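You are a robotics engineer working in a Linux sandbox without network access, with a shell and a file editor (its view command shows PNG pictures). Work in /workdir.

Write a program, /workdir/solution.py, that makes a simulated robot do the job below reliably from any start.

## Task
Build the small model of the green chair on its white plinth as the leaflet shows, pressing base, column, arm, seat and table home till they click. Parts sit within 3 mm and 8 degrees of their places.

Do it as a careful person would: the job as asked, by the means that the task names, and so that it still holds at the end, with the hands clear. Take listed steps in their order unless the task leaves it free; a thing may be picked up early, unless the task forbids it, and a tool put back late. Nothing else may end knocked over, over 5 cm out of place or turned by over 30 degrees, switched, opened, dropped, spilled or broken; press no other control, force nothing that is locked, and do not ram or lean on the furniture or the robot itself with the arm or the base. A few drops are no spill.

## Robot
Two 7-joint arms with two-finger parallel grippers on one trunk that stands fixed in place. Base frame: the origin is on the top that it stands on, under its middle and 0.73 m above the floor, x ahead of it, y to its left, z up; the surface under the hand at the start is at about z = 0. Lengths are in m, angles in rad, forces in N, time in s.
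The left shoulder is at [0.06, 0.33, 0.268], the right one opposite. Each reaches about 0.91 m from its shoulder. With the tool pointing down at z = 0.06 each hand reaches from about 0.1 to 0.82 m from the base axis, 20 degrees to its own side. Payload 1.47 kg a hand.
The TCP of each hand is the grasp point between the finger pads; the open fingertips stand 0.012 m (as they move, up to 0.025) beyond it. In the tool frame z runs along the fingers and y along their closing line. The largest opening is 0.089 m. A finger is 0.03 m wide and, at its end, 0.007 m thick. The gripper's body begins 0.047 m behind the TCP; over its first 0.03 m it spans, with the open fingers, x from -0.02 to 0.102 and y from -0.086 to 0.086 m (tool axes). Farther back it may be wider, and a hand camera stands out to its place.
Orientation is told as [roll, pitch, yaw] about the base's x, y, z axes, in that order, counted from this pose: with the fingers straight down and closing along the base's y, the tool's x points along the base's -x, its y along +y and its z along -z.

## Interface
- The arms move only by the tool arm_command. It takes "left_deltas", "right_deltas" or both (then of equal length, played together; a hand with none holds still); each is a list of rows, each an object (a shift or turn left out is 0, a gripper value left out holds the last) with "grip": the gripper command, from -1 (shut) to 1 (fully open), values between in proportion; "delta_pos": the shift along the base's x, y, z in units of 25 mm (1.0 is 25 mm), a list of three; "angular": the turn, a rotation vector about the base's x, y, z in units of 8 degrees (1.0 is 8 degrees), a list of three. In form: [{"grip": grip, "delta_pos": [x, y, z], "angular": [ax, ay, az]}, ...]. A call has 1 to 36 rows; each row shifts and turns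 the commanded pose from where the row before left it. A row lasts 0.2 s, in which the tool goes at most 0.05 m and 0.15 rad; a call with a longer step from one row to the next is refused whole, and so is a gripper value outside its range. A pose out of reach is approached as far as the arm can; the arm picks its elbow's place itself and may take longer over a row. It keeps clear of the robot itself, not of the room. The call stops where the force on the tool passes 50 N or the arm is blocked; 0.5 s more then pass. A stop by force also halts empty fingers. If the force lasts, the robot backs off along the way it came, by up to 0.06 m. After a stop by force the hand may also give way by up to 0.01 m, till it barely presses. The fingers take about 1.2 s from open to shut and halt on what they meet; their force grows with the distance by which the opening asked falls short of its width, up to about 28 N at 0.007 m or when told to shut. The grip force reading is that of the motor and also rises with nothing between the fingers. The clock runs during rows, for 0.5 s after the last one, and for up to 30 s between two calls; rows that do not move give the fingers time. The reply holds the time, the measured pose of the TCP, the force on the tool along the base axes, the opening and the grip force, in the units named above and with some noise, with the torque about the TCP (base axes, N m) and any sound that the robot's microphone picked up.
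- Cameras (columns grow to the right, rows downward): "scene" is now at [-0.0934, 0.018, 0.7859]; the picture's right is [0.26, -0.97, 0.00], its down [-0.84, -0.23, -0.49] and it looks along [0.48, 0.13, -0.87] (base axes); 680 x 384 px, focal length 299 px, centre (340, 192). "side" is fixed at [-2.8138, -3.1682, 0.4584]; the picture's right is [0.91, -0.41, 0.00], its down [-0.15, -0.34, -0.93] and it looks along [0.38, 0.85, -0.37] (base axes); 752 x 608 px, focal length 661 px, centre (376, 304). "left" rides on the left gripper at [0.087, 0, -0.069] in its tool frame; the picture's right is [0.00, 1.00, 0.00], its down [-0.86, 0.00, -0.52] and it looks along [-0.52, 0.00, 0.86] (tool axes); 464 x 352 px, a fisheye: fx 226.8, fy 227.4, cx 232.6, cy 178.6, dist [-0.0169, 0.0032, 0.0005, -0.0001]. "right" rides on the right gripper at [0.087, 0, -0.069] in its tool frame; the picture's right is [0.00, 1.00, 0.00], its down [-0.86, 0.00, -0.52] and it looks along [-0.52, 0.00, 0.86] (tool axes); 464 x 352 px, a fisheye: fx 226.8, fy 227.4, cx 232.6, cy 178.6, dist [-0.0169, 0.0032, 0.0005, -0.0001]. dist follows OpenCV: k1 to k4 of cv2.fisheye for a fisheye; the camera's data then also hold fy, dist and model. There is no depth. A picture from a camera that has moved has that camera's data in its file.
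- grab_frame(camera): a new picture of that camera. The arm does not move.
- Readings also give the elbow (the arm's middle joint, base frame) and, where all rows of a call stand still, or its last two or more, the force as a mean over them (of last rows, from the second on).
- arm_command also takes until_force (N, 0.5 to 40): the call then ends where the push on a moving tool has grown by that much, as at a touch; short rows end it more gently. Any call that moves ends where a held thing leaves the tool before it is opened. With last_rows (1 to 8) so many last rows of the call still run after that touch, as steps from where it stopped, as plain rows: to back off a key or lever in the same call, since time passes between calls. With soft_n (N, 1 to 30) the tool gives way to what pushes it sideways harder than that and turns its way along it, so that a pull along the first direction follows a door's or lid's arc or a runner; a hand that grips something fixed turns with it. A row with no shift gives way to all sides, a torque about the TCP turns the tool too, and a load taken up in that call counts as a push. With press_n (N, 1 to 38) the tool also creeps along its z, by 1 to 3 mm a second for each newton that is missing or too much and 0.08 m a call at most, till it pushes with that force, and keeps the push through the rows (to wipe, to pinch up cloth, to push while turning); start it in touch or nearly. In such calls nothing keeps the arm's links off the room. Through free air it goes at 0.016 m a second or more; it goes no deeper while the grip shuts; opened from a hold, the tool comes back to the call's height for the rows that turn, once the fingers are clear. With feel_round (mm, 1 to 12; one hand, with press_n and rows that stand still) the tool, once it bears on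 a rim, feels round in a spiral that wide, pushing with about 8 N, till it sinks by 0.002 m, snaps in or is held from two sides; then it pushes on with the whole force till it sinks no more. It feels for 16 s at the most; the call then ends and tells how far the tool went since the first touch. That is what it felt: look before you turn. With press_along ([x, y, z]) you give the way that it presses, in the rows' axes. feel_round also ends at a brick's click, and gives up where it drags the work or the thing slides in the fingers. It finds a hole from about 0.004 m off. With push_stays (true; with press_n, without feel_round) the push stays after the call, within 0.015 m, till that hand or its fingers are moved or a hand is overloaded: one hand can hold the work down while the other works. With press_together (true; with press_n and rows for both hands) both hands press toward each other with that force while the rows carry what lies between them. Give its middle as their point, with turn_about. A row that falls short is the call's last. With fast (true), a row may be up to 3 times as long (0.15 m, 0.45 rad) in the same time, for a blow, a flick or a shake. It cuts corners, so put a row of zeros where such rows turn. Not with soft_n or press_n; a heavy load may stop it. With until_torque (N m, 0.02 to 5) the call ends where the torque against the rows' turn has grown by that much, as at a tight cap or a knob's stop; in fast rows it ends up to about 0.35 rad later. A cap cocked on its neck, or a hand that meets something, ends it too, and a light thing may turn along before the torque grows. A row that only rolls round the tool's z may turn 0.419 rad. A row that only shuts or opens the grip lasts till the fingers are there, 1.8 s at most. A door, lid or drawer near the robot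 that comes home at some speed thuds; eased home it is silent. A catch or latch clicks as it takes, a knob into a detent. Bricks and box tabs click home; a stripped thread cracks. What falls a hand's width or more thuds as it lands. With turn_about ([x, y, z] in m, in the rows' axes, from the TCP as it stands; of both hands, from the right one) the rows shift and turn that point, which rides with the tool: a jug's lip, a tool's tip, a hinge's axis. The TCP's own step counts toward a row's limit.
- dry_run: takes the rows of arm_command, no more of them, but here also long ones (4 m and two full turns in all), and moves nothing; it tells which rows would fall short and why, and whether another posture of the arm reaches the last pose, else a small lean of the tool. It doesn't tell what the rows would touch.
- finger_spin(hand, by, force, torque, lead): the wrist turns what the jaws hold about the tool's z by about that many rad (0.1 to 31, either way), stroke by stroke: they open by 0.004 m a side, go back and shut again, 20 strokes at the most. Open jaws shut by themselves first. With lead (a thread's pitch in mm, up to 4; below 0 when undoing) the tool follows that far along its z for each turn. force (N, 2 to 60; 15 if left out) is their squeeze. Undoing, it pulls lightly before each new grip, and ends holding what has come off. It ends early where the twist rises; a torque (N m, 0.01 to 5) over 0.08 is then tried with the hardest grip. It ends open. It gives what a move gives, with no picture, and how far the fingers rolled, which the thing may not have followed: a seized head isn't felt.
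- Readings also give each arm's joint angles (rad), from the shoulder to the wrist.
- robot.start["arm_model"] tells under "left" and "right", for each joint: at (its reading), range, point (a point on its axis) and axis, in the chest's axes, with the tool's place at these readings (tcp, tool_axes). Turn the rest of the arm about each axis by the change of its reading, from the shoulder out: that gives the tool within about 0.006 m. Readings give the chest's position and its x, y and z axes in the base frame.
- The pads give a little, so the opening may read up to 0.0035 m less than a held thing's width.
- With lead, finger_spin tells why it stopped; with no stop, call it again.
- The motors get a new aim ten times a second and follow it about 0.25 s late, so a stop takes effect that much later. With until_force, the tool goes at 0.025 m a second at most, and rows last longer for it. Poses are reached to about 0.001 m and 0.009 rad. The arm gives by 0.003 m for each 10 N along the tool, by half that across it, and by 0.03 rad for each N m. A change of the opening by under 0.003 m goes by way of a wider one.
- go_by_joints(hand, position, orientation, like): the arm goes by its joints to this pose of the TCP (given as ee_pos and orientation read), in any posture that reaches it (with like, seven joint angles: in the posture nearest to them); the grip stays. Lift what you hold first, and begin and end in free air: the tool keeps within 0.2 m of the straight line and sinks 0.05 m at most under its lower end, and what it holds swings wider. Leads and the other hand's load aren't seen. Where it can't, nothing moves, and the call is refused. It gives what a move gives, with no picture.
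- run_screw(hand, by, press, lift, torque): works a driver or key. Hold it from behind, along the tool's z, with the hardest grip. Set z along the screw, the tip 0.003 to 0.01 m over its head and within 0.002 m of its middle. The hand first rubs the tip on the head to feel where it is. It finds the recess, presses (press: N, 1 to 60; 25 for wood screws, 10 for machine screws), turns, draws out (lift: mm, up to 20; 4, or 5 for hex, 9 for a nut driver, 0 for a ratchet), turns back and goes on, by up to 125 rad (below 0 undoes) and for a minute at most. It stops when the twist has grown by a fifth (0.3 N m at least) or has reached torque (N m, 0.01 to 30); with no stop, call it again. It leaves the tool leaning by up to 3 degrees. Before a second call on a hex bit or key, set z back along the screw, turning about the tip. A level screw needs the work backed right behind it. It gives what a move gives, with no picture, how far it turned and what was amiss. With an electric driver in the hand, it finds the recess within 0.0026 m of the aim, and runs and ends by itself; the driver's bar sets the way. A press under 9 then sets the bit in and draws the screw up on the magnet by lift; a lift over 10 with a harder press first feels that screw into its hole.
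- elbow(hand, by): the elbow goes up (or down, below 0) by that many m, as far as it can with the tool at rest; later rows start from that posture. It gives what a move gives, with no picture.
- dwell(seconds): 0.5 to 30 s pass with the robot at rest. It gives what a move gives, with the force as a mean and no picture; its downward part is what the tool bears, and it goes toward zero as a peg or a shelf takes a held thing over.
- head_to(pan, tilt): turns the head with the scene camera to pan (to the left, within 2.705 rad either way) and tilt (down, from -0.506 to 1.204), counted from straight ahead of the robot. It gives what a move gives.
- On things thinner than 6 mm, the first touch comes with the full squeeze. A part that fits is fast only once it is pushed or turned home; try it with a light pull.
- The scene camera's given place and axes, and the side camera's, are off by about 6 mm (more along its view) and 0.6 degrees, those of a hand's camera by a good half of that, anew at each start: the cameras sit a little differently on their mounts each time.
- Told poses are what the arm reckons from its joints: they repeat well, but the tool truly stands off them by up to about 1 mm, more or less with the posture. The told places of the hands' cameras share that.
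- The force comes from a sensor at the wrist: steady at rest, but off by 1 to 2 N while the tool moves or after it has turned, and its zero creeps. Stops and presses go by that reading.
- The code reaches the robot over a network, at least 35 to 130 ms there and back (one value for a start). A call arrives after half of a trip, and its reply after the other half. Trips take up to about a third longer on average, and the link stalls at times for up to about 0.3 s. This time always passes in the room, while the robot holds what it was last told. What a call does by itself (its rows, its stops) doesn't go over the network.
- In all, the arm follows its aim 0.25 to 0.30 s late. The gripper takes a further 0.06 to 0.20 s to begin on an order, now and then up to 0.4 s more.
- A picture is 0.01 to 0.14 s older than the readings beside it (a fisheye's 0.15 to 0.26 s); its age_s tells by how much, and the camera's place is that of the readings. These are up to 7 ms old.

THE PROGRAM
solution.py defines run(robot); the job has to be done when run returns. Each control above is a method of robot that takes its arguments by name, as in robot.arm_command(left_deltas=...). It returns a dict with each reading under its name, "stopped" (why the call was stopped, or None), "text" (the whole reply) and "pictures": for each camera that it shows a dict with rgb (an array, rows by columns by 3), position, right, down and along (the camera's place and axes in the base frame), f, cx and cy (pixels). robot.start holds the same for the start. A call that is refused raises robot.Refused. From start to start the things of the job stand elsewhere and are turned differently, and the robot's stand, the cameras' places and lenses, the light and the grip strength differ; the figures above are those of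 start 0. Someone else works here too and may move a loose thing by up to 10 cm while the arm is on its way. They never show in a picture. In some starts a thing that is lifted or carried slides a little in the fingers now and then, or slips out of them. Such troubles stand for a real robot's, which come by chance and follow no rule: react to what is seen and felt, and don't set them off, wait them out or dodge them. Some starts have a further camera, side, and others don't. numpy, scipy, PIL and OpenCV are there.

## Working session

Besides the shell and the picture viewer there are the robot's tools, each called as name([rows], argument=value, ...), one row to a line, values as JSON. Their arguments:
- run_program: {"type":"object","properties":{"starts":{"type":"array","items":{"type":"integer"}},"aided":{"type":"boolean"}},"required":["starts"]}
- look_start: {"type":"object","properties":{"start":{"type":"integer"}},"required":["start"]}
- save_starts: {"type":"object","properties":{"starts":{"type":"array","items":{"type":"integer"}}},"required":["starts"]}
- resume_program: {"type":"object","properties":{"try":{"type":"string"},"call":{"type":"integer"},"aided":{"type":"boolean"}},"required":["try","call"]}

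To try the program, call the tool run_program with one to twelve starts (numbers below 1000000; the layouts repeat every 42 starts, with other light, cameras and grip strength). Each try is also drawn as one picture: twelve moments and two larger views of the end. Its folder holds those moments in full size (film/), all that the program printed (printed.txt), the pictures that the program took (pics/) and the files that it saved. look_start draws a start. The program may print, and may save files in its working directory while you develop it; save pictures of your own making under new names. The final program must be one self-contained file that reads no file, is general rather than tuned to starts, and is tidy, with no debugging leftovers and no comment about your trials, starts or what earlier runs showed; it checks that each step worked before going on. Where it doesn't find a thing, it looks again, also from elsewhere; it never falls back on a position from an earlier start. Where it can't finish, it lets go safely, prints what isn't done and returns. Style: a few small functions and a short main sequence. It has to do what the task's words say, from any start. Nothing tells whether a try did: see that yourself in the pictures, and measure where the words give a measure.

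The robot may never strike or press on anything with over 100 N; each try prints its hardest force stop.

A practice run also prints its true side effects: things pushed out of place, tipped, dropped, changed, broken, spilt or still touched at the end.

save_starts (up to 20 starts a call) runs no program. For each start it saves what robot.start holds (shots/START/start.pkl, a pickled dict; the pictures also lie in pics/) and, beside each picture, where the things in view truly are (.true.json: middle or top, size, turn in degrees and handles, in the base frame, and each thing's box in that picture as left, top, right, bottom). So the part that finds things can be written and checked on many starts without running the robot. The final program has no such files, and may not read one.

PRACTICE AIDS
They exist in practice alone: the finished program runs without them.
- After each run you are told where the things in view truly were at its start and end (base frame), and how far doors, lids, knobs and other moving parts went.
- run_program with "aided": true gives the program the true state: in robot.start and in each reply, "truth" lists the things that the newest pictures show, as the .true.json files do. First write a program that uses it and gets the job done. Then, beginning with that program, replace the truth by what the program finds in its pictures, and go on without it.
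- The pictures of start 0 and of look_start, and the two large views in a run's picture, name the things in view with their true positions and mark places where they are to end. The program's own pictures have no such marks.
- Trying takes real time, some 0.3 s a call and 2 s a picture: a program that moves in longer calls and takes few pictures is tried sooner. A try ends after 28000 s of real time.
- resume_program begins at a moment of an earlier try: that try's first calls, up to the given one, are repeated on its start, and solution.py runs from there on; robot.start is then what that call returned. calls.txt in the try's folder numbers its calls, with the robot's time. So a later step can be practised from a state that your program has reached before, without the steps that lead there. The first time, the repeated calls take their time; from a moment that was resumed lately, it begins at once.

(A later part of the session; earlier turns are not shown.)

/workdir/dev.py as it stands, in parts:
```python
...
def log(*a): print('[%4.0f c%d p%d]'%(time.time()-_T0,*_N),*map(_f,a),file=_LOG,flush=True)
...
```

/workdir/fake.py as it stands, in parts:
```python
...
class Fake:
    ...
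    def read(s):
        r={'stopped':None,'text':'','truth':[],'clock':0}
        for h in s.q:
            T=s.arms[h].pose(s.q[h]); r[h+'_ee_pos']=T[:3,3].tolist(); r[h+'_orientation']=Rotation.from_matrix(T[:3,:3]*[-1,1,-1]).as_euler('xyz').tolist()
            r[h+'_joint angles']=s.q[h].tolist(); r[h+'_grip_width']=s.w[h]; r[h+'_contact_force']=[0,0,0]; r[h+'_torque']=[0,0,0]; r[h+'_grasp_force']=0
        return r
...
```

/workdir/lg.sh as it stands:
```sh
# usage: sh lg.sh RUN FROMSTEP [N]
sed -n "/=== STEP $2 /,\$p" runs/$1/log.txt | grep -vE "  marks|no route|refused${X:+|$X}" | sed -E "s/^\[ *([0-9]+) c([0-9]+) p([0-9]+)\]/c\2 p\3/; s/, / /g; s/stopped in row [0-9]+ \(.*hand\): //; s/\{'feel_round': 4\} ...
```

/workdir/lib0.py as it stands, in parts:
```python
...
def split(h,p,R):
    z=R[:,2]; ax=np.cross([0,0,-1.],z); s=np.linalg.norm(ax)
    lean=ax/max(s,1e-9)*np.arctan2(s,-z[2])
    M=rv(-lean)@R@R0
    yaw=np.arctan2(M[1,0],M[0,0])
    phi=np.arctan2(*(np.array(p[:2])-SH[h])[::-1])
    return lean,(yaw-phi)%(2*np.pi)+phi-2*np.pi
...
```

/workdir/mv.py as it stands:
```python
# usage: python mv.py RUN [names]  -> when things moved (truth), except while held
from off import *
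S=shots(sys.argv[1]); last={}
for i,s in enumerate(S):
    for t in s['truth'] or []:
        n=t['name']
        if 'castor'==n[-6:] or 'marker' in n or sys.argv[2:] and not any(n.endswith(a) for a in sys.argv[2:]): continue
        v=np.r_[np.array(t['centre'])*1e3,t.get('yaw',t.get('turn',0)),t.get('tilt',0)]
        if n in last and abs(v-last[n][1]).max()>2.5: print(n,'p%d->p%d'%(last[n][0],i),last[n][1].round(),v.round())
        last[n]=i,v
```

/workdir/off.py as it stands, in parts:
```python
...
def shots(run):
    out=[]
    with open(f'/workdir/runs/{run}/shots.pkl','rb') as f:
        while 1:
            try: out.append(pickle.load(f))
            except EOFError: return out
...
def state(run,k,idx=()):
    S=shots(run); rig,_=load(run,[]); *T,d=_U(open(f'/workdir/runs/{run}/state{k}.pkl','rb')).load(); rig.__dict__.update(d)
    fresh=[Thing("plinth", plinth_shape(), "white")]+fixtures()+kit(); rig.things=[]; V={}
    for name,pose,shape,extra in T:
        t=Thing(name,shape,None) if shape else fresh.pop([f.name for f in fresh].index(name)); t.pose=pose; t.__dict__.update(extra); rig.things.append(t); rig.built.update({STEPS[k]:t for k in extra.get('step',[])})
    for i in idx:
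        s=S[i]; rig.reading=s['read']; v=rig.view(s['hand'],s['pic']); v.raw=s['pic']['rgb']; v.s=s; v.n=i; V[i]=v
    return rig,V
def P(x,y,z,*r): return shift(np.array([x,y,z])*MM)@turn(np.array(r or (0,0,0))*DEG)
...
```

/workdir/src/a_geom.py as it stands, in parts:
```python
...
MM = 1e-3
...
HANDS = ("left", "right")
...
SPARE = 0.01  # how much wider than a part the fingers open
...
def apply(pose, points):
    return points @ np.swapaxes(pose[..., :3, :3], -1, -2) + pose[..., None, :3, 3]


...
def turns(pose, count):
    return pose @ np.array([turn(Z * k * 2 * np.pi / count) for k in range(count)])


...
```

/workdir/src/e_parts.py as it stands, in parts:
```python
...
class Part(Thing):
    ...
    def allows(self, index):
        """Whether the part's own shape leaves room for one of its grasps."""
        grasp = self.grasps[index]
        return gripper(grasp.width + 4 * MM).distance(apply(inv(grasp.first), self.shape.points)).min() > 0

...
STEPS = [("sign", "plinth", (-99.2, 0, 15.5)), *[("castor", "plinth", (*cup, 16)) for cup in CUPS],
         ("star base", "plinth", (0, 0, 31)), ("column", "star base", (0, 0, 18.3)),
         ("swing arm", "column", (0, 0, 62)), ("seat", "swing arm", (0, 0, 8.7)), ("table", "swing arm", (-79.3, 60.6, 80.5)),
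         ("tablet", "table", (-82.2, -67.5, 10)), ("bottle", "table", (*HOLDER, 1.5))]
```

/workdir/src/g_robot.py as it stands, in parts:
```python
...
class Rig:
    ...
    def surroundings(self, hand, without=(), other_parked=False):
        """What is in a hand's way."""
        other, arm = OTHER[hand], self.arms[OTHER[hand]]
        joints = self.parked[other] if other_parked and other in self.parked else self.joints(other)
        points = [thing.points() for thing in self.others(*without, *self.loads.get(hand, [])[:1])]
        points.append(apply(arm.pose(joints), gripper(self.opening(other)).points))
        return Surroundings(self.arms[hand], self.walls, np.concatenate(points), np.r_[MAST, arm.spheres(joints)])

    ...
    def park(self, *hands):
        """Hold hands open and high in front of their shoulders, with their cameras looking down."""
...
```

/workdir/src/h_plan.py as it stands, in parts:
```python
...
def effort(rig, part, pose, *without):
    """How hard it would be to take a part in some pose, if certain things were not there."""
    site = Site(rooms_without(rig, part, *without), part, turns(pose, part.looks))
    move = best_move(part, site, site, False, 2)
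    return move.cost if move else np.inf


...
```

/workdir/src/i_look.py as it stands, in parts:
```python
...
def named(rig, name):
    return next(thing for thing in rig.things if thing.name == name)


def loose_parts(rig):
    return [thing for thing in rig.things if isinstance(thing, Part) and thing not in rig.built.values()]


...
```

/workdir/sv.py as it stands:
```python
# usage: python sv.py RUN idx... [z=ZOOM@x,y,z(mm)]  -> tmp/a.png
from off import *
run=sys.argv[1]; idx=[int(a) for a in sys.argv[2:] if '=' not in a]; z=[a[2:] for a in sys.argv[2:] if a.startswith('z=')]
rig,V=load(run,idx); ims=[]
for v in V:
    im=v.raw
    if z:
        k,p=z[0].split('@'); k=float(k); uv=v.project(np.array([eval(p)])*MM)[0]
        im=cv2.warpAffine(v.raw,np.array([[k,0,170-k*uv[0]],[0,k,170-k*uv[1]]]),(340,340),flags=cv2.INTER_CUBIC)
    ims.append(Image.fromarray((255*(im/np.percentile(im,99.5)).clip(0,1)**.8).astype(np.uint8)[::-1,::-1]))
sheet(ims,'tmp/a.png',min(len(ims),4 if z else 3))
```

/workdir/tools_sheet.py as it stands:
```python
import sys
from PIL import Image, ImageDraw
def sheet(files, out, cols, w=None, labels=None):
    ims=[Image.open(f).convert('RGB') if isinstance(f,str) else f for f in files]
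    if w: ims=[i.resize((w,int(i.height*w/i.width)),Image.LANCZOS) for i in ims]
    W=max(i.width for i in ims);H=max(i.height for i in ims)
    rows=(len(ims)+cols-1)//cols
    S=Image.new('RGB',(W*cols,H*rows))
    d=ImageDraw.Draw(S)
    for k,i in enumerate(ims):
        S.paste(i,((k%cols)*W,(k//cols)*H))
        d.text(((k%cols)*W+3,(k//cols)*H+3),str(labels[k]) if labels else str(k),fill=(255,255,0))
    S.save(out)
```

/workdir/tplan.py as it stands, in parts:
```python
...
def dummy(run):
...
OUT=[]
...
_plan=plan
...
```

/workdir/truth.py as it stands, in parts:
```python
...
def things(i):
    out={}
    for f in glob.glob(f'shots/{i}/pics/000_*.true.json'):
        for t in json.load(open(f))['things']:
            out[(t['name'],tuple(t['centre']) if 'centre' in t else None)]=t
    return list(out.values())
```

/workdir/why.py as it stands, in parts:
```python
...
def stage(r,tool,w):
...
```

View /workdir/tmp/a.png

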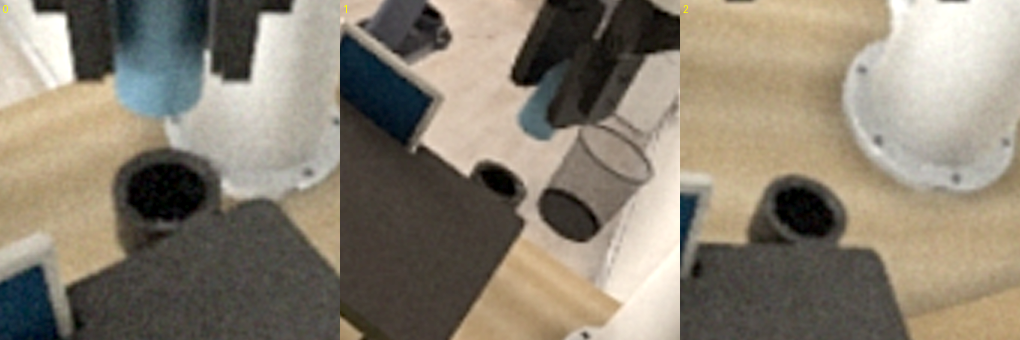

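```bash
cd /workdir && cat > ins.sh <<'E'
# usage: sh ins.sh FROM TO RUNS...
a=$1; b=$2; shift; shift
for r in "$@"; do echo $r $(sed -n "/=== STEP $a /,/=== STEP $b /p" $r/log.txt | grep -E "move .* True|lowered|felt|pressed|pop|snap|FAILED" | sed -E 's/^\[[^]]*\] //; s/move .*/M/; s/([0-9]\.[0-9])[0-9]+/\1/g; s/stopped in row.*//; s/lowered \[.*, .*, ([^]]*)\] .*/L\1/; s/((felt|pressed) [^]]*\]).*/\1/; s/, / /g; s/heard //; s/FAILED the (.{20}).*/!\1/' | tr '\n' ';'); done | cut -c6-${W:-200}
E
sh ins.sh 10 11 runs/04[6789]_* runs/050_* | grep M; W=700 sh ins.sh 1 6 runs/050_start32 runs/050_start37 runs/049_start30 runs/049_start31 runs/049_start21
```

```text
046_start11 M;snap;L0.2;pressed 3 {} [0.0 -0.0 -0.8];
046_start16 L-0.2;M;snap;L0.4;pressed 3 {} [0.1 -0.9 0.0];
046_start17 M;snap;L0.4;pressed 3 {} [0.5 -0.0 -0.0];
046_start18 L0.6;M;snap;L-0.1;pressed 3 {} [-0.7 0.0 -0.7];
046_start20 M;snap;L0.7;pressed 3 {} [0.1 -0.0 -0.2];
046_start22 M;snap;L0.3;pressed 3 {} [0.2 0.1 -0.5];
047_start1 L0.1;M;!table slipped out of;M;snap;L0.5;pressed 3 {} [-1.0 0.1 -0.9];
047_start12 L-0.4;M;snap;L0.4;pressed 3 {} [-0.5 -0.1 -0.0];
047_start14 !fingers did not clos;L-0.2;M;snap;L0.3;pressed 3 {} [-0.1 -0.1 -1.1];
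047_start2 L-0.2;FAILED no hand can grasp the table;FAILED no hand can grasp the table;FAILED no hand can grasp the table;!table is nowhere to ;L-0.3;M;snap;L-0.4;pressed 3 {} [0.1 0.0 -0.5];
047_start26 L0.6;M;snap;L1.0;pressed 3 {} [-0.2 -0.4 -0.2];
047_start4 L1.3;L-0.3;M;L-0.8;snap;pressed 3 {} [-0.2 0.5 -2.4];
047_start40 L0.3;L0.1;M;snap;L-1.1;pressed 3 {} [0.4 0.0 -1.5];
048_start13 L-0.1;M;L-2.2;snap;pressed 3 [-1.0 -0.6 -2.7];
048_start3 L0.8;M;snap;L-1.0;
048_start5 M;snap;L0.4;
048_start6 L0.2;M;snap;L0.7;
048_start9 !bottle slipped out o;M;L-1.8;snap;pressed 3 [-0.6 0.6 -3.0];
049_start15 M;!table slipped out of;M;L4.9;felt 1 [-0.4 0.7 1.2];pressed 3 [-0.4 2.8 1.3];pressed 5 [-0.7 3.1 -2.7];snap;pressed 8 [-1.7 2.8 -3.6];
049_start21 M;snap;L0.5;
049_start24 M;snap;L0.5;
049_start27 L0.1;M;snap;L-0.3;
049_start30 M;snap;L1.0;
049_start31 FAILED something is in the way to the table;L1.5;M;snap;L-0.2;
050_start28 M;snap;L-0.2;
050_start32 M;snap;L-0.0;
050_start33 L0.2;M;snap;L-1.1;
050_start36 L-0.5;M;snap;L0.4;
050_start37 M;L1.5;pressed 3 [-0.1 0.2 -1.6];snap;pressed 5 [-0.6 0.2 -3.3];
050_start32 !fingers did not clos;M;L4.6;felt 2 [1.6 2.9 0.2];M;L1.0;L3.6;M;L0.8;M;L0.5;M;L6.4;felt 2 [0.4 -0.0 6.4];L8.7;felt 2 [0.0 1.4 8.4];L8.4;felt 2 [-0.4 1.1 8.2];!castor does not go i;M;L8.3;felt 2 [1.4 -0.5 8.2];L10.6;felt 2 [0.8 -0.3 10.6];L11.3;felt 2 [2.6 -2.0 11.4];!castor does not go i;!castor is nowhere to;L4.4;M;L3.6;felt 2 [0.9 3.2 -0.6];
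050_start37 M;L2.7;felt 2 [-0.5 1.5 2.7];M;L2.5;felt 2 [0.5 2.0 2.1];M;L3.2;felt 2 [-2.8 2.4 4.5];L3.4;felt 2 [0.1 -0.7 4.4];L4.0;felt 2 [1.1 1.4 3.8];!castor does not go i;M;L1.2;M;L4.0;felt 2 [-0.8 -1.4 1.6];M;L2.1;
049_start30 L-0.4;M;L1.8;M;L3.7;felt 2 [-2.7 -0.4 1.2];M;!fingers did not clos;M;L2.1;M;L5.5;felt 2 [-1.7 -3.1 6.1];L6.1;felt 2 [-2.6 1.2 6.2];L6.3;felt 2 [-2.1 1.5 6.3];!castor does not go i;M;L0.5;L4.0;M;L2.1;
049_start31 M;L1.9;M;L2.7;felt 2 [-1.1 -8.2 2.1];!castor does not stay;L0.2;M;L2.1;M;L3.0;felt 2 [-1.5 3.1 2.5];M;L3.2;felt 2 [-2.2 2.9 0.1];M;L3.1;felt 2 [-0.2 3.4 0.3];
049_start21 M;L3.7;felt 2 [1.8 2.7 1.0];M;L-0.4;M;L1.8;M;L0.8;M;!fingers did not clos;M;L6.1;felt 2 [2.9 3.2 2.1];!castor does not stay;L3.5;M;L0.9;
```

```bash
cd /workdir && X="width|stem|sits|check|in hand|vs truth|lowered" W=190 sh lg.sh 050_start35 7 34; python mv.py 050_start35 seat board column arm 2>&1 | cut -c1-200 | head -30; python sv.py 050_start35 113 114 115 142 143 144 145 146 147 148 149 150 z=1.3@440,400,60
```

```text
c478 p96 === STEP 7 column cpu 126.5
c493 p99 column 0.39 0.65 <[331.1 436.8 12.0] [0.0 -0.0 -4.4]>
c493 p99 move column True 0.60 right take 0.33 30° leave 0.27 30° 0 <[9.2 0.0 89.0] [173.9 -0.0 -46.6]> <[409.3 104.1 48.6] [0.0 -0.0 90.0]>
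c499 p100 pregrasp 0.58 [-0.9 -0.2 0.5] t0/0
c512 p101 straight [-0.05 -1.16 1.32] [0.32 0.14 -0.29] [0.6 2.1 0.1]
c513 p101 pressed 3 [-0.05 -0.86 1.12] [0.09 0.25 -0.34] [-0.1 0.7 2.5] None
c514 p101 straight [-0.45 -0.66 1.12] [-0.01 -0.20 0.28] [-0.8 0.7 3.0]
c515 p101 heard snap
c515 p101 pressed 5 [-0.45 0.63 0.12] [0.09 -0.31 0.27] [0.0 3.0 3.2] None
c524 p103 === STEP 8 swing arm cpu 133.6
c536 p106 swing arm 0.46 0.87 <[279.3 374.4 12.5] [-2.9 -0.0 -163.8]>
c536 p106 move swing arm True 1.82 left take 1.69 2° leave 0.12 0° 0 <[-24.0 18.0 25.7] [170.8 -56.9 -0.0]> <[409.1 104.3 110.3] [0.0 -0.0 0.0]>
c542 p107 pregrasp 0.77 [-1.8 -0.3 0.5] t1/2
c562 p110 heard snap
c572 p112 === STEP 9 seat cpu 138.7
c585 p115 seat 0.58 0.82 <[461.4 406.3 13.0] [-3.4 5.6 84.8]>
c592 p115 dragged left <[463.3 426.4 49.4] [-148.4 85.7 19.5]> <[463.3 376.4 49.4] [-148.4 85.7 19.5]>
c604 p118 seat 0.68 0.80 <[461.7 404.4 12.3] [-4.6 5.3 84.8]>
c614 p121 seat 0.60 0.82 <[461.6 404.3 12.5] [-5.0 5.9 84.9]>
c618 p121 POSTURE OFF left [0.06 -0.14 0.08 0.99 0.08 2.09 -0.04] [0.45 0.00 -0.48 1.68 0.15 1.39 -0.46] [0.0 0.00 -0.02 1.69 0.15 1.38 -0.46]
c623 p121 dragged left <[477.8 414.8 45.2] [173.9 -46.6 0.0]> <[502.8 371.5 45.2] [173.9 -46.6 0.0]>
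c638 p124 seat 0.66 0.84 <[462.0 404.6 14.9] [6.9 18.0 82.4]>
c650 p127 seat 0.57 0.84 <[462.2 404.4 14.8] [6.7 18.0 82.5]>
c658 p127 dragged left <[490.3 409.8 45.3] [180.0 -0.0 0.0]> <[490.3 329.8 45.3] [158.0 -86.3 0.0]>
c672 p130 seat 0.65 0.25 <[458.1 388.0 11.2] [-7.4 9.8 -101.4]>
c687 p135 seat 0.56 0.83 <[459.9 394.0 14.3] [-2.7 15.8 77.8]>
c696 p138 seat 0.62 0.87 <[459.8 394.5 14.0] [-2.3 15.7 78.3]>
c708 p141 seat 0.61 0.85 <[459.6 394.4 14.4] [-2.6 15.8 78.2]>
c716 p141 dragged left <[479.5 411.4 43.5] [173.9 -46.6 0.0]> <[494.5 385.4 43.5] [174.9 42.5 0.0]>
c729 p144 seat 0.65 0.87 <[474.2 365.9 21.6] [-25.9 19.8 103.5]>
c742 p147 seat 0.59 0.83 <[474.5 365.8 21.6] [-26.2 19.4 103.6]>
c742 p147 move seat False 10.23 right take 1.4 44° leave 3.72 64° 0 <[53.1 61.1 73.4] [106.7 -54.5 55.2]> <[441.5 -226.3 2.1] [-8.1 14.6 57.7]>
c748 p148 pregrasp 0.69 [-0.8 -1.4 0.9] t28/28
c754 p148 FAILED the seat does not come free 
model column p99->p100 [332. 437.  51. -93.   0.] [409. 105. 133.  89.   1.]
model column p100->p101 [409. 105. 133.  89.   1.] [409. 104.  89.  90.   0.]
model swing arm p106->p107 [328. 358.  55. 106.   2.] [369. 133. 200. -90.   1.]
model swing arm p109->p110 [369. 133. 200. -90.   1.] [370. 134. 155. -90.   0.]
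model seat p120->p121 [464. 418.  71.  -5.   7.] [480. 417.  71.  -8.  18.]
model seat p126->p127 [480. 417.  71.  -8.  18.] [472. 412.  71. -12.  15.]
model seat p140->p141 [472. 412.  71. -12.  15.] [466. 399.  71.  16.  28.]
model seat p147->p148 [466. 399.  71.  16.  28.] [434. 397.  74. -12.  39.]
```

View /workdir/tmp/a.png

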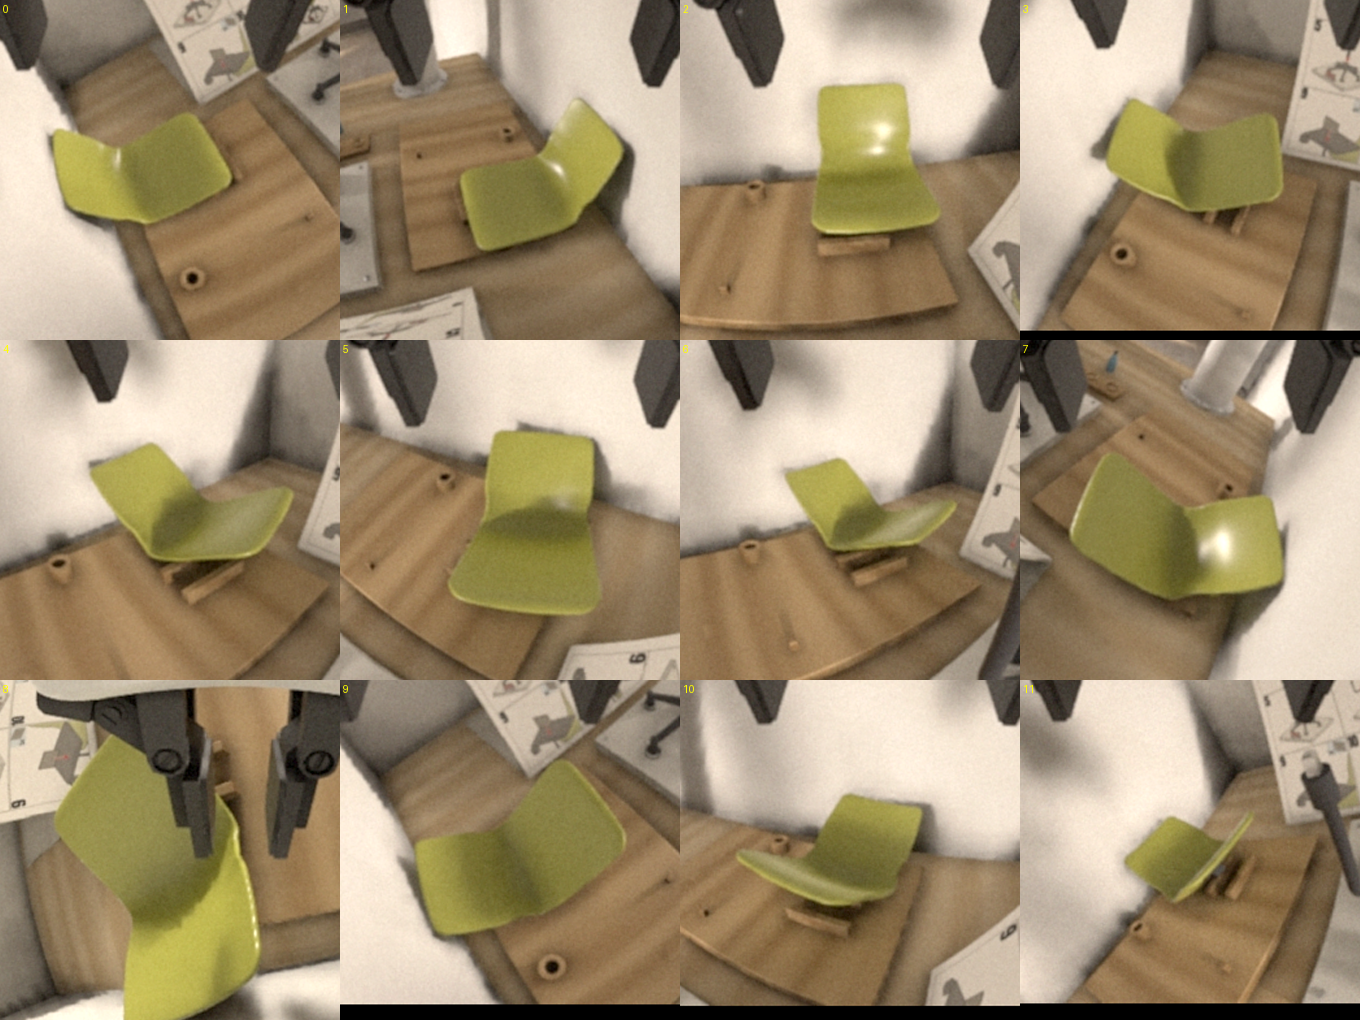

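```bash
cd /workdir && cat why.py tplan.py show.py | cut -c1-250; sed -n '/^74[89] \|^75[0-4] /p' runs/050_start35/moves.txt | cut -c1-200
```

```text
# usage: python why.py RUN:part[:n]   which constraint blocks the take
from tplan import *
def stage(r,tool,w):
    c=apply(tool,gripper(w).corners)
    if c[:,2].min()<.0005: return 0,'bench',c[:,2].min()
    if r.wall_gap(c).min()<.0005: return 1,'wall',r.wall_gap(c).min()
    g=r.thing_gaps(tool,w).min(initial=1)
    if g<.0005: return 2,'things',g
    g=r.hand_gap(tool,w)
    if g<.0005: return 3,'robot',g
    Q=r.arm.postures(tool)
    if not len(Q): return 4,'ik',0
    a=r.arm_gap(Q)
    if a.max()<ARM_GAP: return 5,'arm',a.max()
    if not list(r.postures(tool,w)): return 6,'own',max(r.hand_gap(tool,w,q) for q in Q)
    if not working_posture(r,tool,w): return 7,'ends',min(r.hand_gap(e,w) for e in (behind(tool),above(tool)))
    return 8,'OK',0
if __name__=='__main__':
  for a in sys.argv[1:]:
    run,name,*n=a.split(':'); rig=dummy(run); rig.park(*HANDS); ps=[t for t in rig.things if t.name.startswith(name) and (name!='table' or t.name=='table')]
    p=ps[int(n[0])] if n else ps[0]; order=[s[0] for s in STEPS]
    rig.things=[t for t in rig.things if t.name not in order[:order.index(p.name)]]
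    for h in HANDS:
        r=rig.surroundings(h,[p],True); R=collections.defaultdict(list); S=Site({'left':r},p,turns(p.pose,p.looks))
        for i,g in enumerate(p.grasps):
          if np.isfinite(S.costs[i]).any() and p.allows(i):
            for pose in turns(p.pose,p.looks): k,nm,v=stage(r,pose@g.first,g.width+SPARE/2); R[k,nm].append(v)
        print(a,h,', '.join('%s %d (%.0f)'%(k[1],len(v),max(v)*1e3) for k,v in sorted(R.items())))
# offline: plan all steps for surveyed layouts with a kinematic dummy (no pictures)
from off import *
import off
from off import _f
G=off.__dict__; VERBOSE[0]='-v' in sys.argv
def dummy(run):
    rig,_=load(run,[]); rig.reading=dict(rig.reading)
    if os.path.exists(f'runs/{run}/state0.pkl'): rig,_=state(run,0); rig.reading=dict(rig.reading); rig.parked={}
    else:
        *T,rig.walls=pickle.load(open(f'tmp/{run}.found','rb')); fresh=[Thing("plinth", plinth_shape(), "white")]+fixtures()+kit()
        for name,pose,c in T:
            t=Thing(name,Shape([c],spacing=8),None) if c is not None else fresh.pop([f.name for f in fresh].index(name)); t.pose=pose; t.sure=.8; rig.things.append(t)
        low,high=bench_box(rig,0)
        rig.things.append(Thing("unseen", Shape([box((200, 750), (-300, -20), (0, 190))], spacing=15), None, shift(Y * low[1])))
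        rig.model = Thing("model", Shape([box((-300, 125), (-125, 140), (0, 240))]), None, rig.things[0].pose)
    def setq(h,q):
        T=rig.arms[h].pose(q); rig.reading.update({h+'_ee_pos':T[:3,3],h+'_orientation':Rotation.from_matrix(T[:3,:3]*[-1,1,-1]).as_euler('xyz'),h+'_joint angles':q}); rig.aim[h]=T
        for hh,(p,g) in rig.loads.items(): p.pose=rig.pose(hh)@inv(g)
    def swing(h,q): setq(h,q); rig.n+=1; return True
    def slide(h,pose,*a,**k):
        Q=rig.arms[h].postures(pose,0); setq(h,Q[norm(Q-rig.joints(h)).argmin()]); rig.clicks+=1; return False
    def grip(h,w,rest=0): rig.reading[h+'_grip_width']=w or rig.want; return w or rig.want
    def picture(h): return types.SimpleNamespace(eye=(rig.pose(h)@CAMERA)[:3,3])
    rig.swing,rig.slide,rig.grip,rig.picture,rig.n=swing,slide,grip,picture,0
    return rig
OUT=[]
def locate(rig,part):
    n=len(look(rig,part,3))
    if n<3: OUT.append(f'({n} views)')
def measure_grasp(rig,hand,k):
    n=len(look(rig,rig.loads[hand][0],k,taken=[rig.picture(hand)]))
    if n<2 and k: OUT.append(f'({rig.loads[hand][0].name[:4]} own)')
    return rig.loads[hand][1]
_plan=plan
def plan(rig,part,aside=False):
    t=time.time(); m,f=_plan(rig,part,aside); rig.want=m.grasp.width if m else 0
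    if not(m and f and m.cost<2.5 and time.time()-t<8): OUT.append(part.name+('' if f else '*' if aside else '~')+(' %.1f%s %s/%s t%d'%(m.cost,m.hand[0],lean(m.take.tool),lean(m.leave.tool),np.arccos(m.leave.part[2,2])/DEG) if m else ' NONE')+' %ds'%
    return m,f
_log=log
def log(*a):
    _log(*a)
    if a[0] in('FAILED','no route'): OUT.append(f'[{a[0]} {a[1]}]')
    if a[0]=='dragged': OUT.append(f'DRAG {a[1]} {_f(a[2])} {_f(a[3])}')
G.update(locate=locate,measure_grasp=measure_grasp,plan=plan,log=log,agreement=lambda *a:1,fit=lambda *a,**k:a[1],vs_truth=lambda *a:'',press_home=lambda *a:True,check=lambda *a:True,MAXFAIL=2)
if __name__=='__main__':
  for run in [a for a in sys.argv[1:] if a!='-v'] or SURVEYS:
    rig=dummy(run); OUT.clear(); t0=time.time()
    try:
        build(rig,STEPS)
    except Failed as e: OUT.append('STOP '+str(e))
    print(run,'%ds %d swings:'%(time.time()-t0,rig.n),' | '.join(OUT),flush=True)
# usage: python show.py RUN:part[:n] ...  -> tmp/a.png, two best survey views with overlay
from tplan import *
ims=[]
for a in sys.argv[1:]:
    run,name,*n=a.split(':'); rig=dummy(run); _,V=load(run,range(24)); ps=[t for t in rig.things if t.name.startswith(name) and (name!='table' or t.name=='table')]
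    if os.path.exists(f'runs/{run}/state0.pkl'):
        for v in V: v.camera=rig.cameras[v.s['hand']]
    p=ps[int(n[0])] if n else ps[0]; m=p.middle(); say(a,p.pose,'tilt',np.arccos(p.pose[2,2])/DEG)
    vs=sorted(V,key=lambda v:norm(v.eye-m)/(v.shows(p.points())+.01))[:2]
    for v in vs: ims.append(overlay(v,p,p.pose,270,zoom=1.2+.04/p.shape.radius).rotate(180))
sheet(ims,'tmp/a.png',6)
749 arm_command right <[393.0, 417.6, 73.8] [-125.3, -105.1, -65.6]> [0.2, 0.0, -0.1] w22.0 {'until_force': 5} 
750 arm_command right <[398.7, 423.8, 65.4] [-125.3, -105.1, -65.6]> [-0.1, 0.0, 0.3] w22.0 {'until_force': 4} 
751 arm_command right <[400.6, 423.4, 69.4] [-125.9, -104.9, -66.7]> [1.5, -1.4, 3.5] w12.7 {} 
752 arm_command right <[399.4, 419.5, 123.3] [-127.4, -104.5, -64.8]> [0.3, -5.9, -1.5] w6.1 {'until_force': 12} 
753 arm_command right <[399.2, 418.7, 122.0] [-128.0, -104.2, -64.8]> [-0.3, 0.3, 0.3] w22.0 {} 
754 arm_command right <[373.4, 399.5, 164.1] [-125.4, -105.2, -65.6]> [-0.1, -0.3, -0.1] w22.0 {'until_force': 10} 
```

```bash
cd /workdir && cat > why2.py <<'E'
# usage: python why2.py RUN STEP name "x,y,z,rx,ry,rz" [plan]
from why import *
def setup(run,k,name,pose):
    rig,_=state(run,k); d=dummy(run); d.park(*HANDS); d.things,d.built,d.parked=rig.things,rig.built,d.parked
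    p=next(t for t in loose_parts(d) if t.name.startswith(name) and (name!='table' or t.name=='table'))
    if pose is not None: p.pose=pose
    st=next(s for s in STEPS if s[0]==p.name and s not in d.built); p.target=d.things[0].pose.copy(); p.target[:3,3]=apply(named(d,st[1]).pose,np.multiply([st[2]],MM))
    return d,p
def why(rig,p):
    for h in HANDS:
        r=rig.surroundings(h,[p],True); R=collections.defaultdict(list)
        for i,g in enumerate(p.grasps):
          if p.allows(i):
            for pose in turns(p.pose,p.looks): k,nm,v=stage(r,pose@g.first,g.width+SPARE/2); R[k,nm].append(v)
        print(h,', '.join('%s %d (%.0f)'%(k[1],len(v),max(v)*1e3) for k,v in sorted(R.items())))
if __name__=='__main__':
    rig,p=setup(sys.argv[1],int(sys.argv[2]),sys.argv[3],P(*eval(sys.argv[4]))); why(rig,p); print('effort',effort(rig,p,p.pose),rig.walls[:,3])
    if sys.argv[5:]:
        t=time.time(); m,f=_plan(rig,p) if 0 else off.__dict__['plan'](rig,p); print(OUT,time.time()-t)
E
export OMP_NUM_THREADS=1; python why2.py 050_start35 9 seat "461.4,406.3,13,-3.4,5.6,84.8" 2>&1 | tail -5;  X="sits|check|in hand|vs truth|lowered|stem|seat|table|star|bottle|swing" W=190 sh lg.sh 050_start29 5 50
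```

```text
left bench 146 (0), wall 146 (0), things 13 (-1), ends 1 (5)
right bench 146 (0), wall 146 (0), things 13 (-1), ik 1 (0)
effort inf [0.74 0.49]
c450 p96 === STEP 5 castor cpu 120.8
c465 p99 castor 0.13 0.78 <[279.2 480.6 0.1] [2.9 5.1 -44.5]>
c465 p99 FAILED no hand can grasp the castor 
c480 p102 castor 0.21 0.72 <[277.9 482.5 0.0] [14.7 -16.9 177.0]>
c480 p102 FAILED no hand can grasp the castor 
c547 p122 column 0.25 0.59 <[281.7 341.9 77.2] [-174.4 28.7 -4.4]>
c547 p122 castor 0.26 0.73 <[277.7 475.6 1.3] [-41.2 -15.9 -76.5]>
c547 p122 FAILED the castor is nowhere to be seen 
c556 p125 castor 0.28 0.83 <[279.2 479.8 -0.1] [-3.1 0.6 -86.0]>
c556 p125 FAILED no hand can grasp the castor 
c571 p128 castor 0.18 0.75 <[277.3 487.4 9.3] [86.1 17.8 13.6]>
c571 p128 FAILED no hand can grasp the castor 
c587 p131 castor 0.09 0.71 <[278.0 482.2 0.0] [-4.8 18.8 -134.6]>
c587 p131 FAILED no hand can grasp the castor 
c651 p151 column 0.12 0.55 <[246.0 248.4 10.3] [23.9 95.5 -96.9]>
c651 p151 castor 0.25 0.76 <[279.4 476.1 1.7] [-22.5 -29.5 -101.0]>
c651 p151 FAILED the castor is nowhere to be seen 
c663 p154 castor 0.25 0.71 <[278.8 479.7 0.4] [-5.5 -0.9 -96.1]>
c663 p154 move castor True 3.41 right take 1.53 30° leave 0.32 30° -0.00 <[21.6 0.0 32.5] [173.9 -0.0 -46.6]> <[434.8 27.1 16.0] [-0.0 0.0 164.8]>
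c669 p155 pregrasp 0.71 [0.4 -0.8 -0.1] t0/0
c672 p155 width 0.00 0.00
c675 p155 FAILED the castor slipped out of the fingers 
c691 p159 castor 0.01 0.06 <[318.6 419.4 23.4] [4.8 4.6 59.6]>
c708 p164 castor 0.53 0.66 <[287.4 393.2 20.2] [65.0 104.0 -93.0]>
c722 p168 castor 0.55 0.38 <[285.4 378.5 17.3] [-64.5 74.9 69.6]>
c722 p168 move castor False 7.12 left take 1.55 14° leave 2.68 40° 0.00 <[20.8 0.0 21.0] [155.9 -0.0 -90.0]> <[272.1 352.1 13.4] [-26.1 -6.7 -89.5]>
c727 p169 pregrasp 0.38 [-136.2 -12.1 -1.8] t63/0
c730 p169 width 0.01 0.01
c736 p170 FAILED the castor slipped out of the fingers 
c755 p174 castor 0.53 0.32 <[266.7 361.7 14.1] [-75.8 8.7 43.2]>
c773 p179 castor 0.53 0.63 <[263.8 365.3 10.9] [-22.7 39.1 109.0]>
c786 p183 castor 0.57 0.33 <[264.6 363.5 19.2] [-77.1 63.8 71.9]>
c849 p203 column 0.50 0.90 <[267.0 332.9 16.6] [-10.9 -116.4 -116.5]>
c849 p203 castor 0.21 0.39 <[264.8 362.0 17.4] [-72.9 86.0 84.0]>
c849 p203 FAILED the castor is nowhere to be seen 
c849 p203 STOPPED 
c849 p203 END cpu 333
```

```bash
cd /workdir && export OMP_NUM_THREADS=1; X="sits|check|in hand|vs truth|stem|seat|table|star|bottle|swing" W=190 sh lg.sh 050_start29 4 22; python mv.py 050_start29 column board | cut -c1-160; grep plinth runs/050_start29/log.txt; python - <<'E'
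from off import *
S=shots('050_start29')
for i in (99,154,156,159,160,164,168,170,174,180,190,200):
    print(i,[(np.round(np.array(t['centre'])*1e3).astype(int).tolist(),t.get('tilt',0)) for t in S[i]['truth'] or [] if 'castor' in t['name'] and 'strip' not in t['name'] and abs(t['centre'][2]-.027)>.001])
E
python sv.py 050_start29 96 97 98 99 100 101 152 153 z=4@278,478,10
```

```text
c307 p70 === STEP 4 castor cpu 96.34
c322 p73 castor 0.37 0.68 <[277.4 475.8 0.1] [-11.6 -3.9 -67.2]>
c332 p76 column 0.49 0.73 <[324.8 417.9 12.0] [-0.0 -0.0 0.0]>
c332 p76 move column False 3.56 left take 0.99 10° leave 1.52 10° 0 <[3.2 0.0 91.2] [179.3 -0.0 -15.7]> <[282.0 343.3 12.0] [0.0 0.0 -3.8]>
c337 p77 pregrasp 0.58 [0.8 -1.1 0.5] t0/0
c340 p77 width 0.00 0.00
c348 p78 lowered [-0.32 -0.06 -0.62] [0.1 -0.2 0.3]
c361 p81 column 0.37 0.75 <[281.7 344.0 8.5] [-0.4 -0.4 -0.5]>
c375 p84 castor 0.33 0.77 <[277.2 477.9 -0.2] [0.8 8.6 -119.3]>
c375 p84 move castor True 2.83 right take 2.39 38° leave -0.26 10° -0.00 <[3.9 0.0 41.2] [-0.0 -170.0 -0.0]> <[345.5 56.5 16.0] [-0.0 0.0 89.8]>
c384 p85 pregrasp 0.61 [0.2 -1.8 -1.0] t48/0
c387 p85 width 0 0.00
c389 p85 FAILED the fingers did not close on the castor as they should 
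c408 p89 castor 0.49 0.51 <[211.1 27.2 7.5] [106.2 -56.2 -130.4]>
c424 p93 castor 0.52 0.68 <[202.3 31.5 0.3] [-4.9 8.4 -133.1]>
c424 p93 move castor True 1.34 right take 1.04 0° leave 0.01 0° -0.00 <[7.0 0.0 31.0] [180.0 -0.0 0.0]> <[345.5 56.5 16.0] [-0.0 0.0 59.8]>
c432 p94 pregrasp 0.80 [0.3 0.9 -0.1] t0/0
c435 p94 width 0.01 0.01
c443 p95 lowered [0.48 0.63 4.00] [-0.4 -0.4 0.7]
c444 p95 felt 2 [-0.92 2.33 0.80] [-0.85 0.13 0.33] [0.2 -0.6 0.1] sank
c450 p96 === STEP 5 castor cpu 120.8
c465 p99 castor 0.13 0.78 <[279.2 480.6 0.1] [2.9 5.1 -44.5]>
model column p76->p77 [324. 419.  51. -90.   0.] [282. 344.  97.  -4.   0.]
model column p77->p78 [282. 344.  97.  -4.   0.] [282. 344.  51.  -4.   0.]
model column p154->p155 [282. 343.  51.  -4.   0.] [285. 389.  19.  -4.  89.]
model column p168->p169 [285. 389.  19.  -4.  89.] [274. 358.  70. -17.  49.]
model column p169->p170 [274. 358.  70. -17.  49.] [263. 373.  19.   5.  89.]
[ 241 c69 p24] plinth <[410.4, 102.6, -0.0] [-0.0, -0.0, -0.1]> [0.735, 0.485]
[ 267 c82 p28] plinth <[410.4, 103.2, -0.0] [-0.0, -0.0, -0.2]>
99 [([279, 481, 11], 0)]
154 [([279, 481, 11], 0)]
156 [([422, 401, 23], 0)]
159 [([422, 401, 23], 0)]
160 [([422, 401, 23], 0)]
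164 [([422, 401, 23], 0)]
168 [([422, 401, 23], 0)]
170 []
174 []
180 []
190 []
200 [([422, 401, 23], 0)]
```

View /workdir/tmp/a.png

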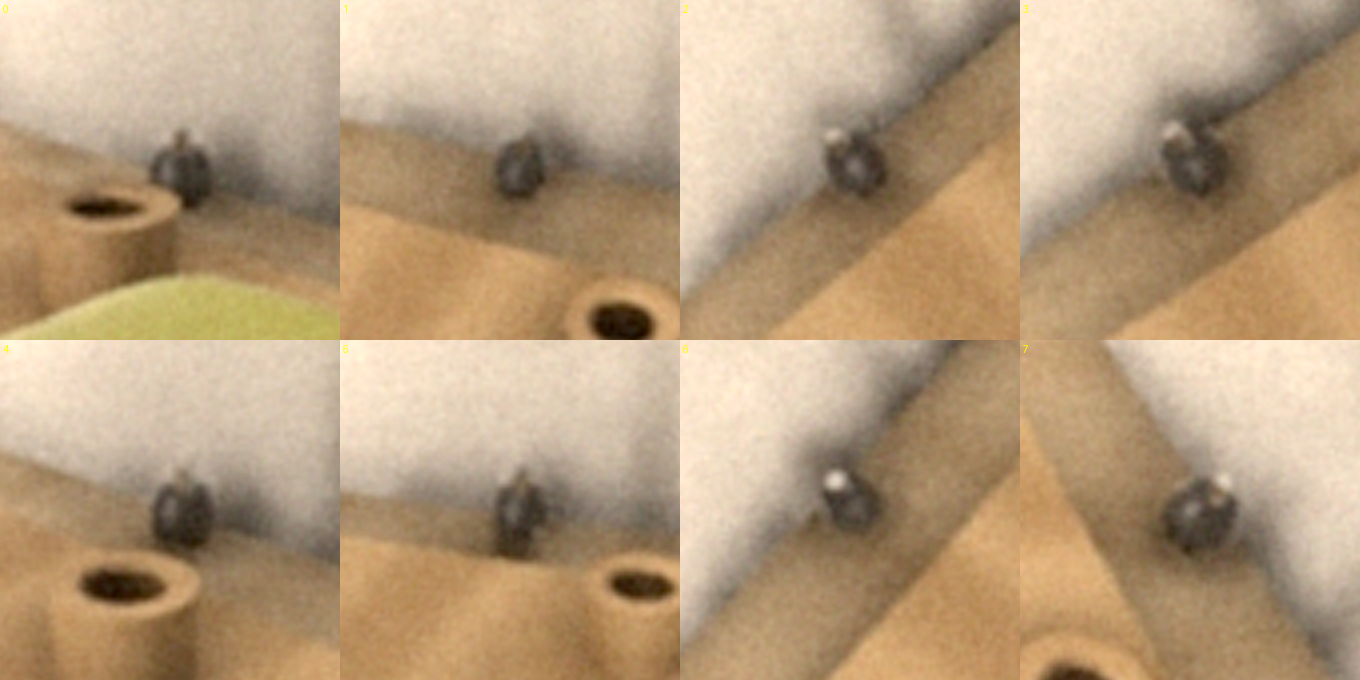

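```bash
cd /workdir && cat > tmp/cs.py <<'E'
import re,glob,collections
R=[]
for p in sorted(glob.glob('runs/04[5-9]_*/log.txt')+glob.glob('runs/05*/log.txt')):
    L=open(p).read().split('\n')
    for i,l in enumerate(L):
        m=re.search(r'p(\d+)\] move castor (\w+) (\S+)',l)
        if not m: continue
        d=dict(run=p[5:-8],p=int(m[1]),final=m[2]=='True',cost=float(m[3]),out='ok')
        for k in L[i+1:]:
            if (x:=re.search(r'pregrasp (\S+) (\[.*\]) t(\d+)/(\d+)',k)): d.update(est=int(x[3]),true=int(x[4]),err=x[2])
            if (x:=re.search(r'width (\S+) (\S+)',k)): d.update(w=float(x[2])*1e3,got=float(x[1])*1e3)
            if 'FAILED' in k: d['out']=k.split('FAILED')[1][:32]; break
            if 'STEP' in k or re.search(r'\] (castor|move) ',k): break
        R.append(d)
print(len(R),collections.Counter(d.get('true') for d in R).most_common())
print(collections.Counter((d.get('w'),d['out']) for d in R).most_common())
for d in R:
    if 'est' in d and (abs(d['est']-d['true'])>15 or d['out']!='ok'): print(d['run'][:3]+d['run'][9:].rjust(3),d['p'],'F' if d['final'] else '-',round(d['cost'],1),'t%d/%d'%(d['est'],d['true']),d['err'].replace(',',''),d.get('w'),d.get('got') and round(d['got'],1),d['out'].replace(' the ',''))
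E
python tmp/cs.py | head -90
```

```text
229 [(0, 197), (90, 25), (16, 2), (129, 1), (15, 1), (14, 1), (13, 1), (84, 1)]
[((16.7, 'ok'), 176), ((4.4, 'ok'), 13), ((16.7, ' the castor slipped out of the f'), 8), ((4.4, ' the fingers did not close on th'), 7), ((None, ' something is in the way to the '), 6), ((16.7, ' the castor does not go into its'), 4), ((None, ' the castor has moved '), 4), ((None, ' the castor has moved'), 2), ((16.7, ' the castor does not stay in its'), 2), ((4.4, ' the castor slipped out of the f'), 2), ((16.7, ' the fingers did not close on th'), 2), ((22.0, 'ok'), 2), ((22.0, ' the fingers did not close on th'), 1)]
046 16 223 F 2.5 t52/0 [-169.4 163.9 -12.7] 4.4 0.0 fingers did not close on th
046 16 232 F 3.6 t0/0 [-173.4 166.0 -16.1] 4.4 0.0 fingers did not close on th
046 17 79 F 1.4 t0/0 [90.1 16.2 -0.1] None None castor has moved
046 19 49 F 0.9 t0/0 [0.3 -0.2 -0.2] 16.7 16.8 castor slipped out off
047  2 98 F 0.2 t0/0 [0.6 0.5 -0.1] 16.7 16.5 castor slipped out off
047  2 215 F 2.1 t0/0 [-0.5 -0.2 -0.1] None None  something is inway to
047  2 236 - 6.1 t90/0 [-27.2 111.6 -1.1] None None castor has moved
047 26 92 F 5.1 t90/90 [-0.3 -0.2 0.1] None None  something is inway to
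047  4 48 F 1.4 t0/0 [-0.9 -0.2 -0.1] 4.4 0.0 fingers did not close on th
048 34 56 F 0.4 t0/0 [-0.4 0.1 -0.1] 16.7 16.4 castor slipped out off
048 34 69 F 0.8 t0/0 [-0.2 0.1 -0.1] 16.7 16.4 castor slipped out off
048  6 58 F 0.3 t0/0 [0.1 0.1 -0.2] 16.7 16.7 castor slipped out off
049 21 79 F 1.5 t42/90 [-2.6 -1.1 2.4] 4.4 0.0 fingers did not close on th
049 21 84 F 1.7 t15/90 [-3.1 -1.3 3.3] 16.7 16.3 castor does not stay in its
049 23 92 F 1.2 t0/0 [-0.8 -0.8 -0.1] 4.4 4.3 castor slipped out off
049 23 130 - 9.3 t90/90 [-1.2 0.5 0.1] None None  something is inway to
049 23 155 - 10.0 t90/90 [-1.4 0.3 0.1] None None  something is inway to
049 23 160 - 11.5 t90/90 [-0.9 0.2 0.1] None None  something is inway to
049 23 165 - 11.2 t90/90 [-1.5 0.5 0.1] 16.7 14.0 castor slipped out off
049 30 72 F 2.1 t28/0 [0.2 -1.8 0.2] 4.4 0.0 fingers did not close on th
049 30 86 F 3.2 t90/90 [-0.4 -0.5 0.1] 16.7 16.8 castor does not go into its
049 31 49 F 1.2 t0/0 [0.0 0.3 -3.1] 16.7 16.3 castor does not stay in its
050 29 84 F 2.8 t48/0 [0.2 -1.8 -1.0] 4.4 0.0 fingers did not close on th
050 29 154 F 3.4 t0/0 [0.4 -0.8 -0.1] 4.4 4.4 castor slipped out off
050 29 168 - 7.1 t63/0 [-136.2 -12.1 -1.8] 16.7 11.6 castor slipped out off
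050 32 52 - 9.8 t90/90 [0.1 -0.1 0.1] 22.0 0.0 fingers did not close on th
050 32 93 F 5.3 t90/90 [0.0 -0.2 0.1] 16.7 16.5 castor does not go into its
050 32 107 F 6.3 t90/90 [-0.5 -0.1 0.1] 16.7 16.5 castor does not go into its
050 33 72 F 3.5 t37/90 [-2.2 -1.2 2.8] 16.7 0.0 fingers did not close on th
050 33 90 F 0.8 t0/0 [0.5 0.2 -0.1] 16.7 16.8 castor slipped out off
050 33 140 F 1.4 t0/0 [-111.9 -124.1 -0.2] None None castor has moved 
050 33 161 F 2.1 t14/0 [-0.2 -3.2 0.3] 4.4 0.0 fingers did not close on th
050 33 166 F 2.5 t0/0 [-0.1 0.2 -0.2] None None  something is inway to
050 33 171 F 2.5 t0/0 [0.1 -0.0 -0.1] None None castor has moved 
050 33 205 F 1.1 t0/0 [-0.1 -0.1 -0.1] None None castor has moved 
050 33 230 F 3.5 t0/0 [-0.2 0.5 -0.1] 16.7 4.4 fingers did not close on th
050 35 71 F 1.2 t0/0 [-0.4 0.1 -0.2] None None castor has moved 
050 37 66 F 0.7 t0/0 [0.6 0.3 -0.1] 16.7 16.7 castor does not go into its
```

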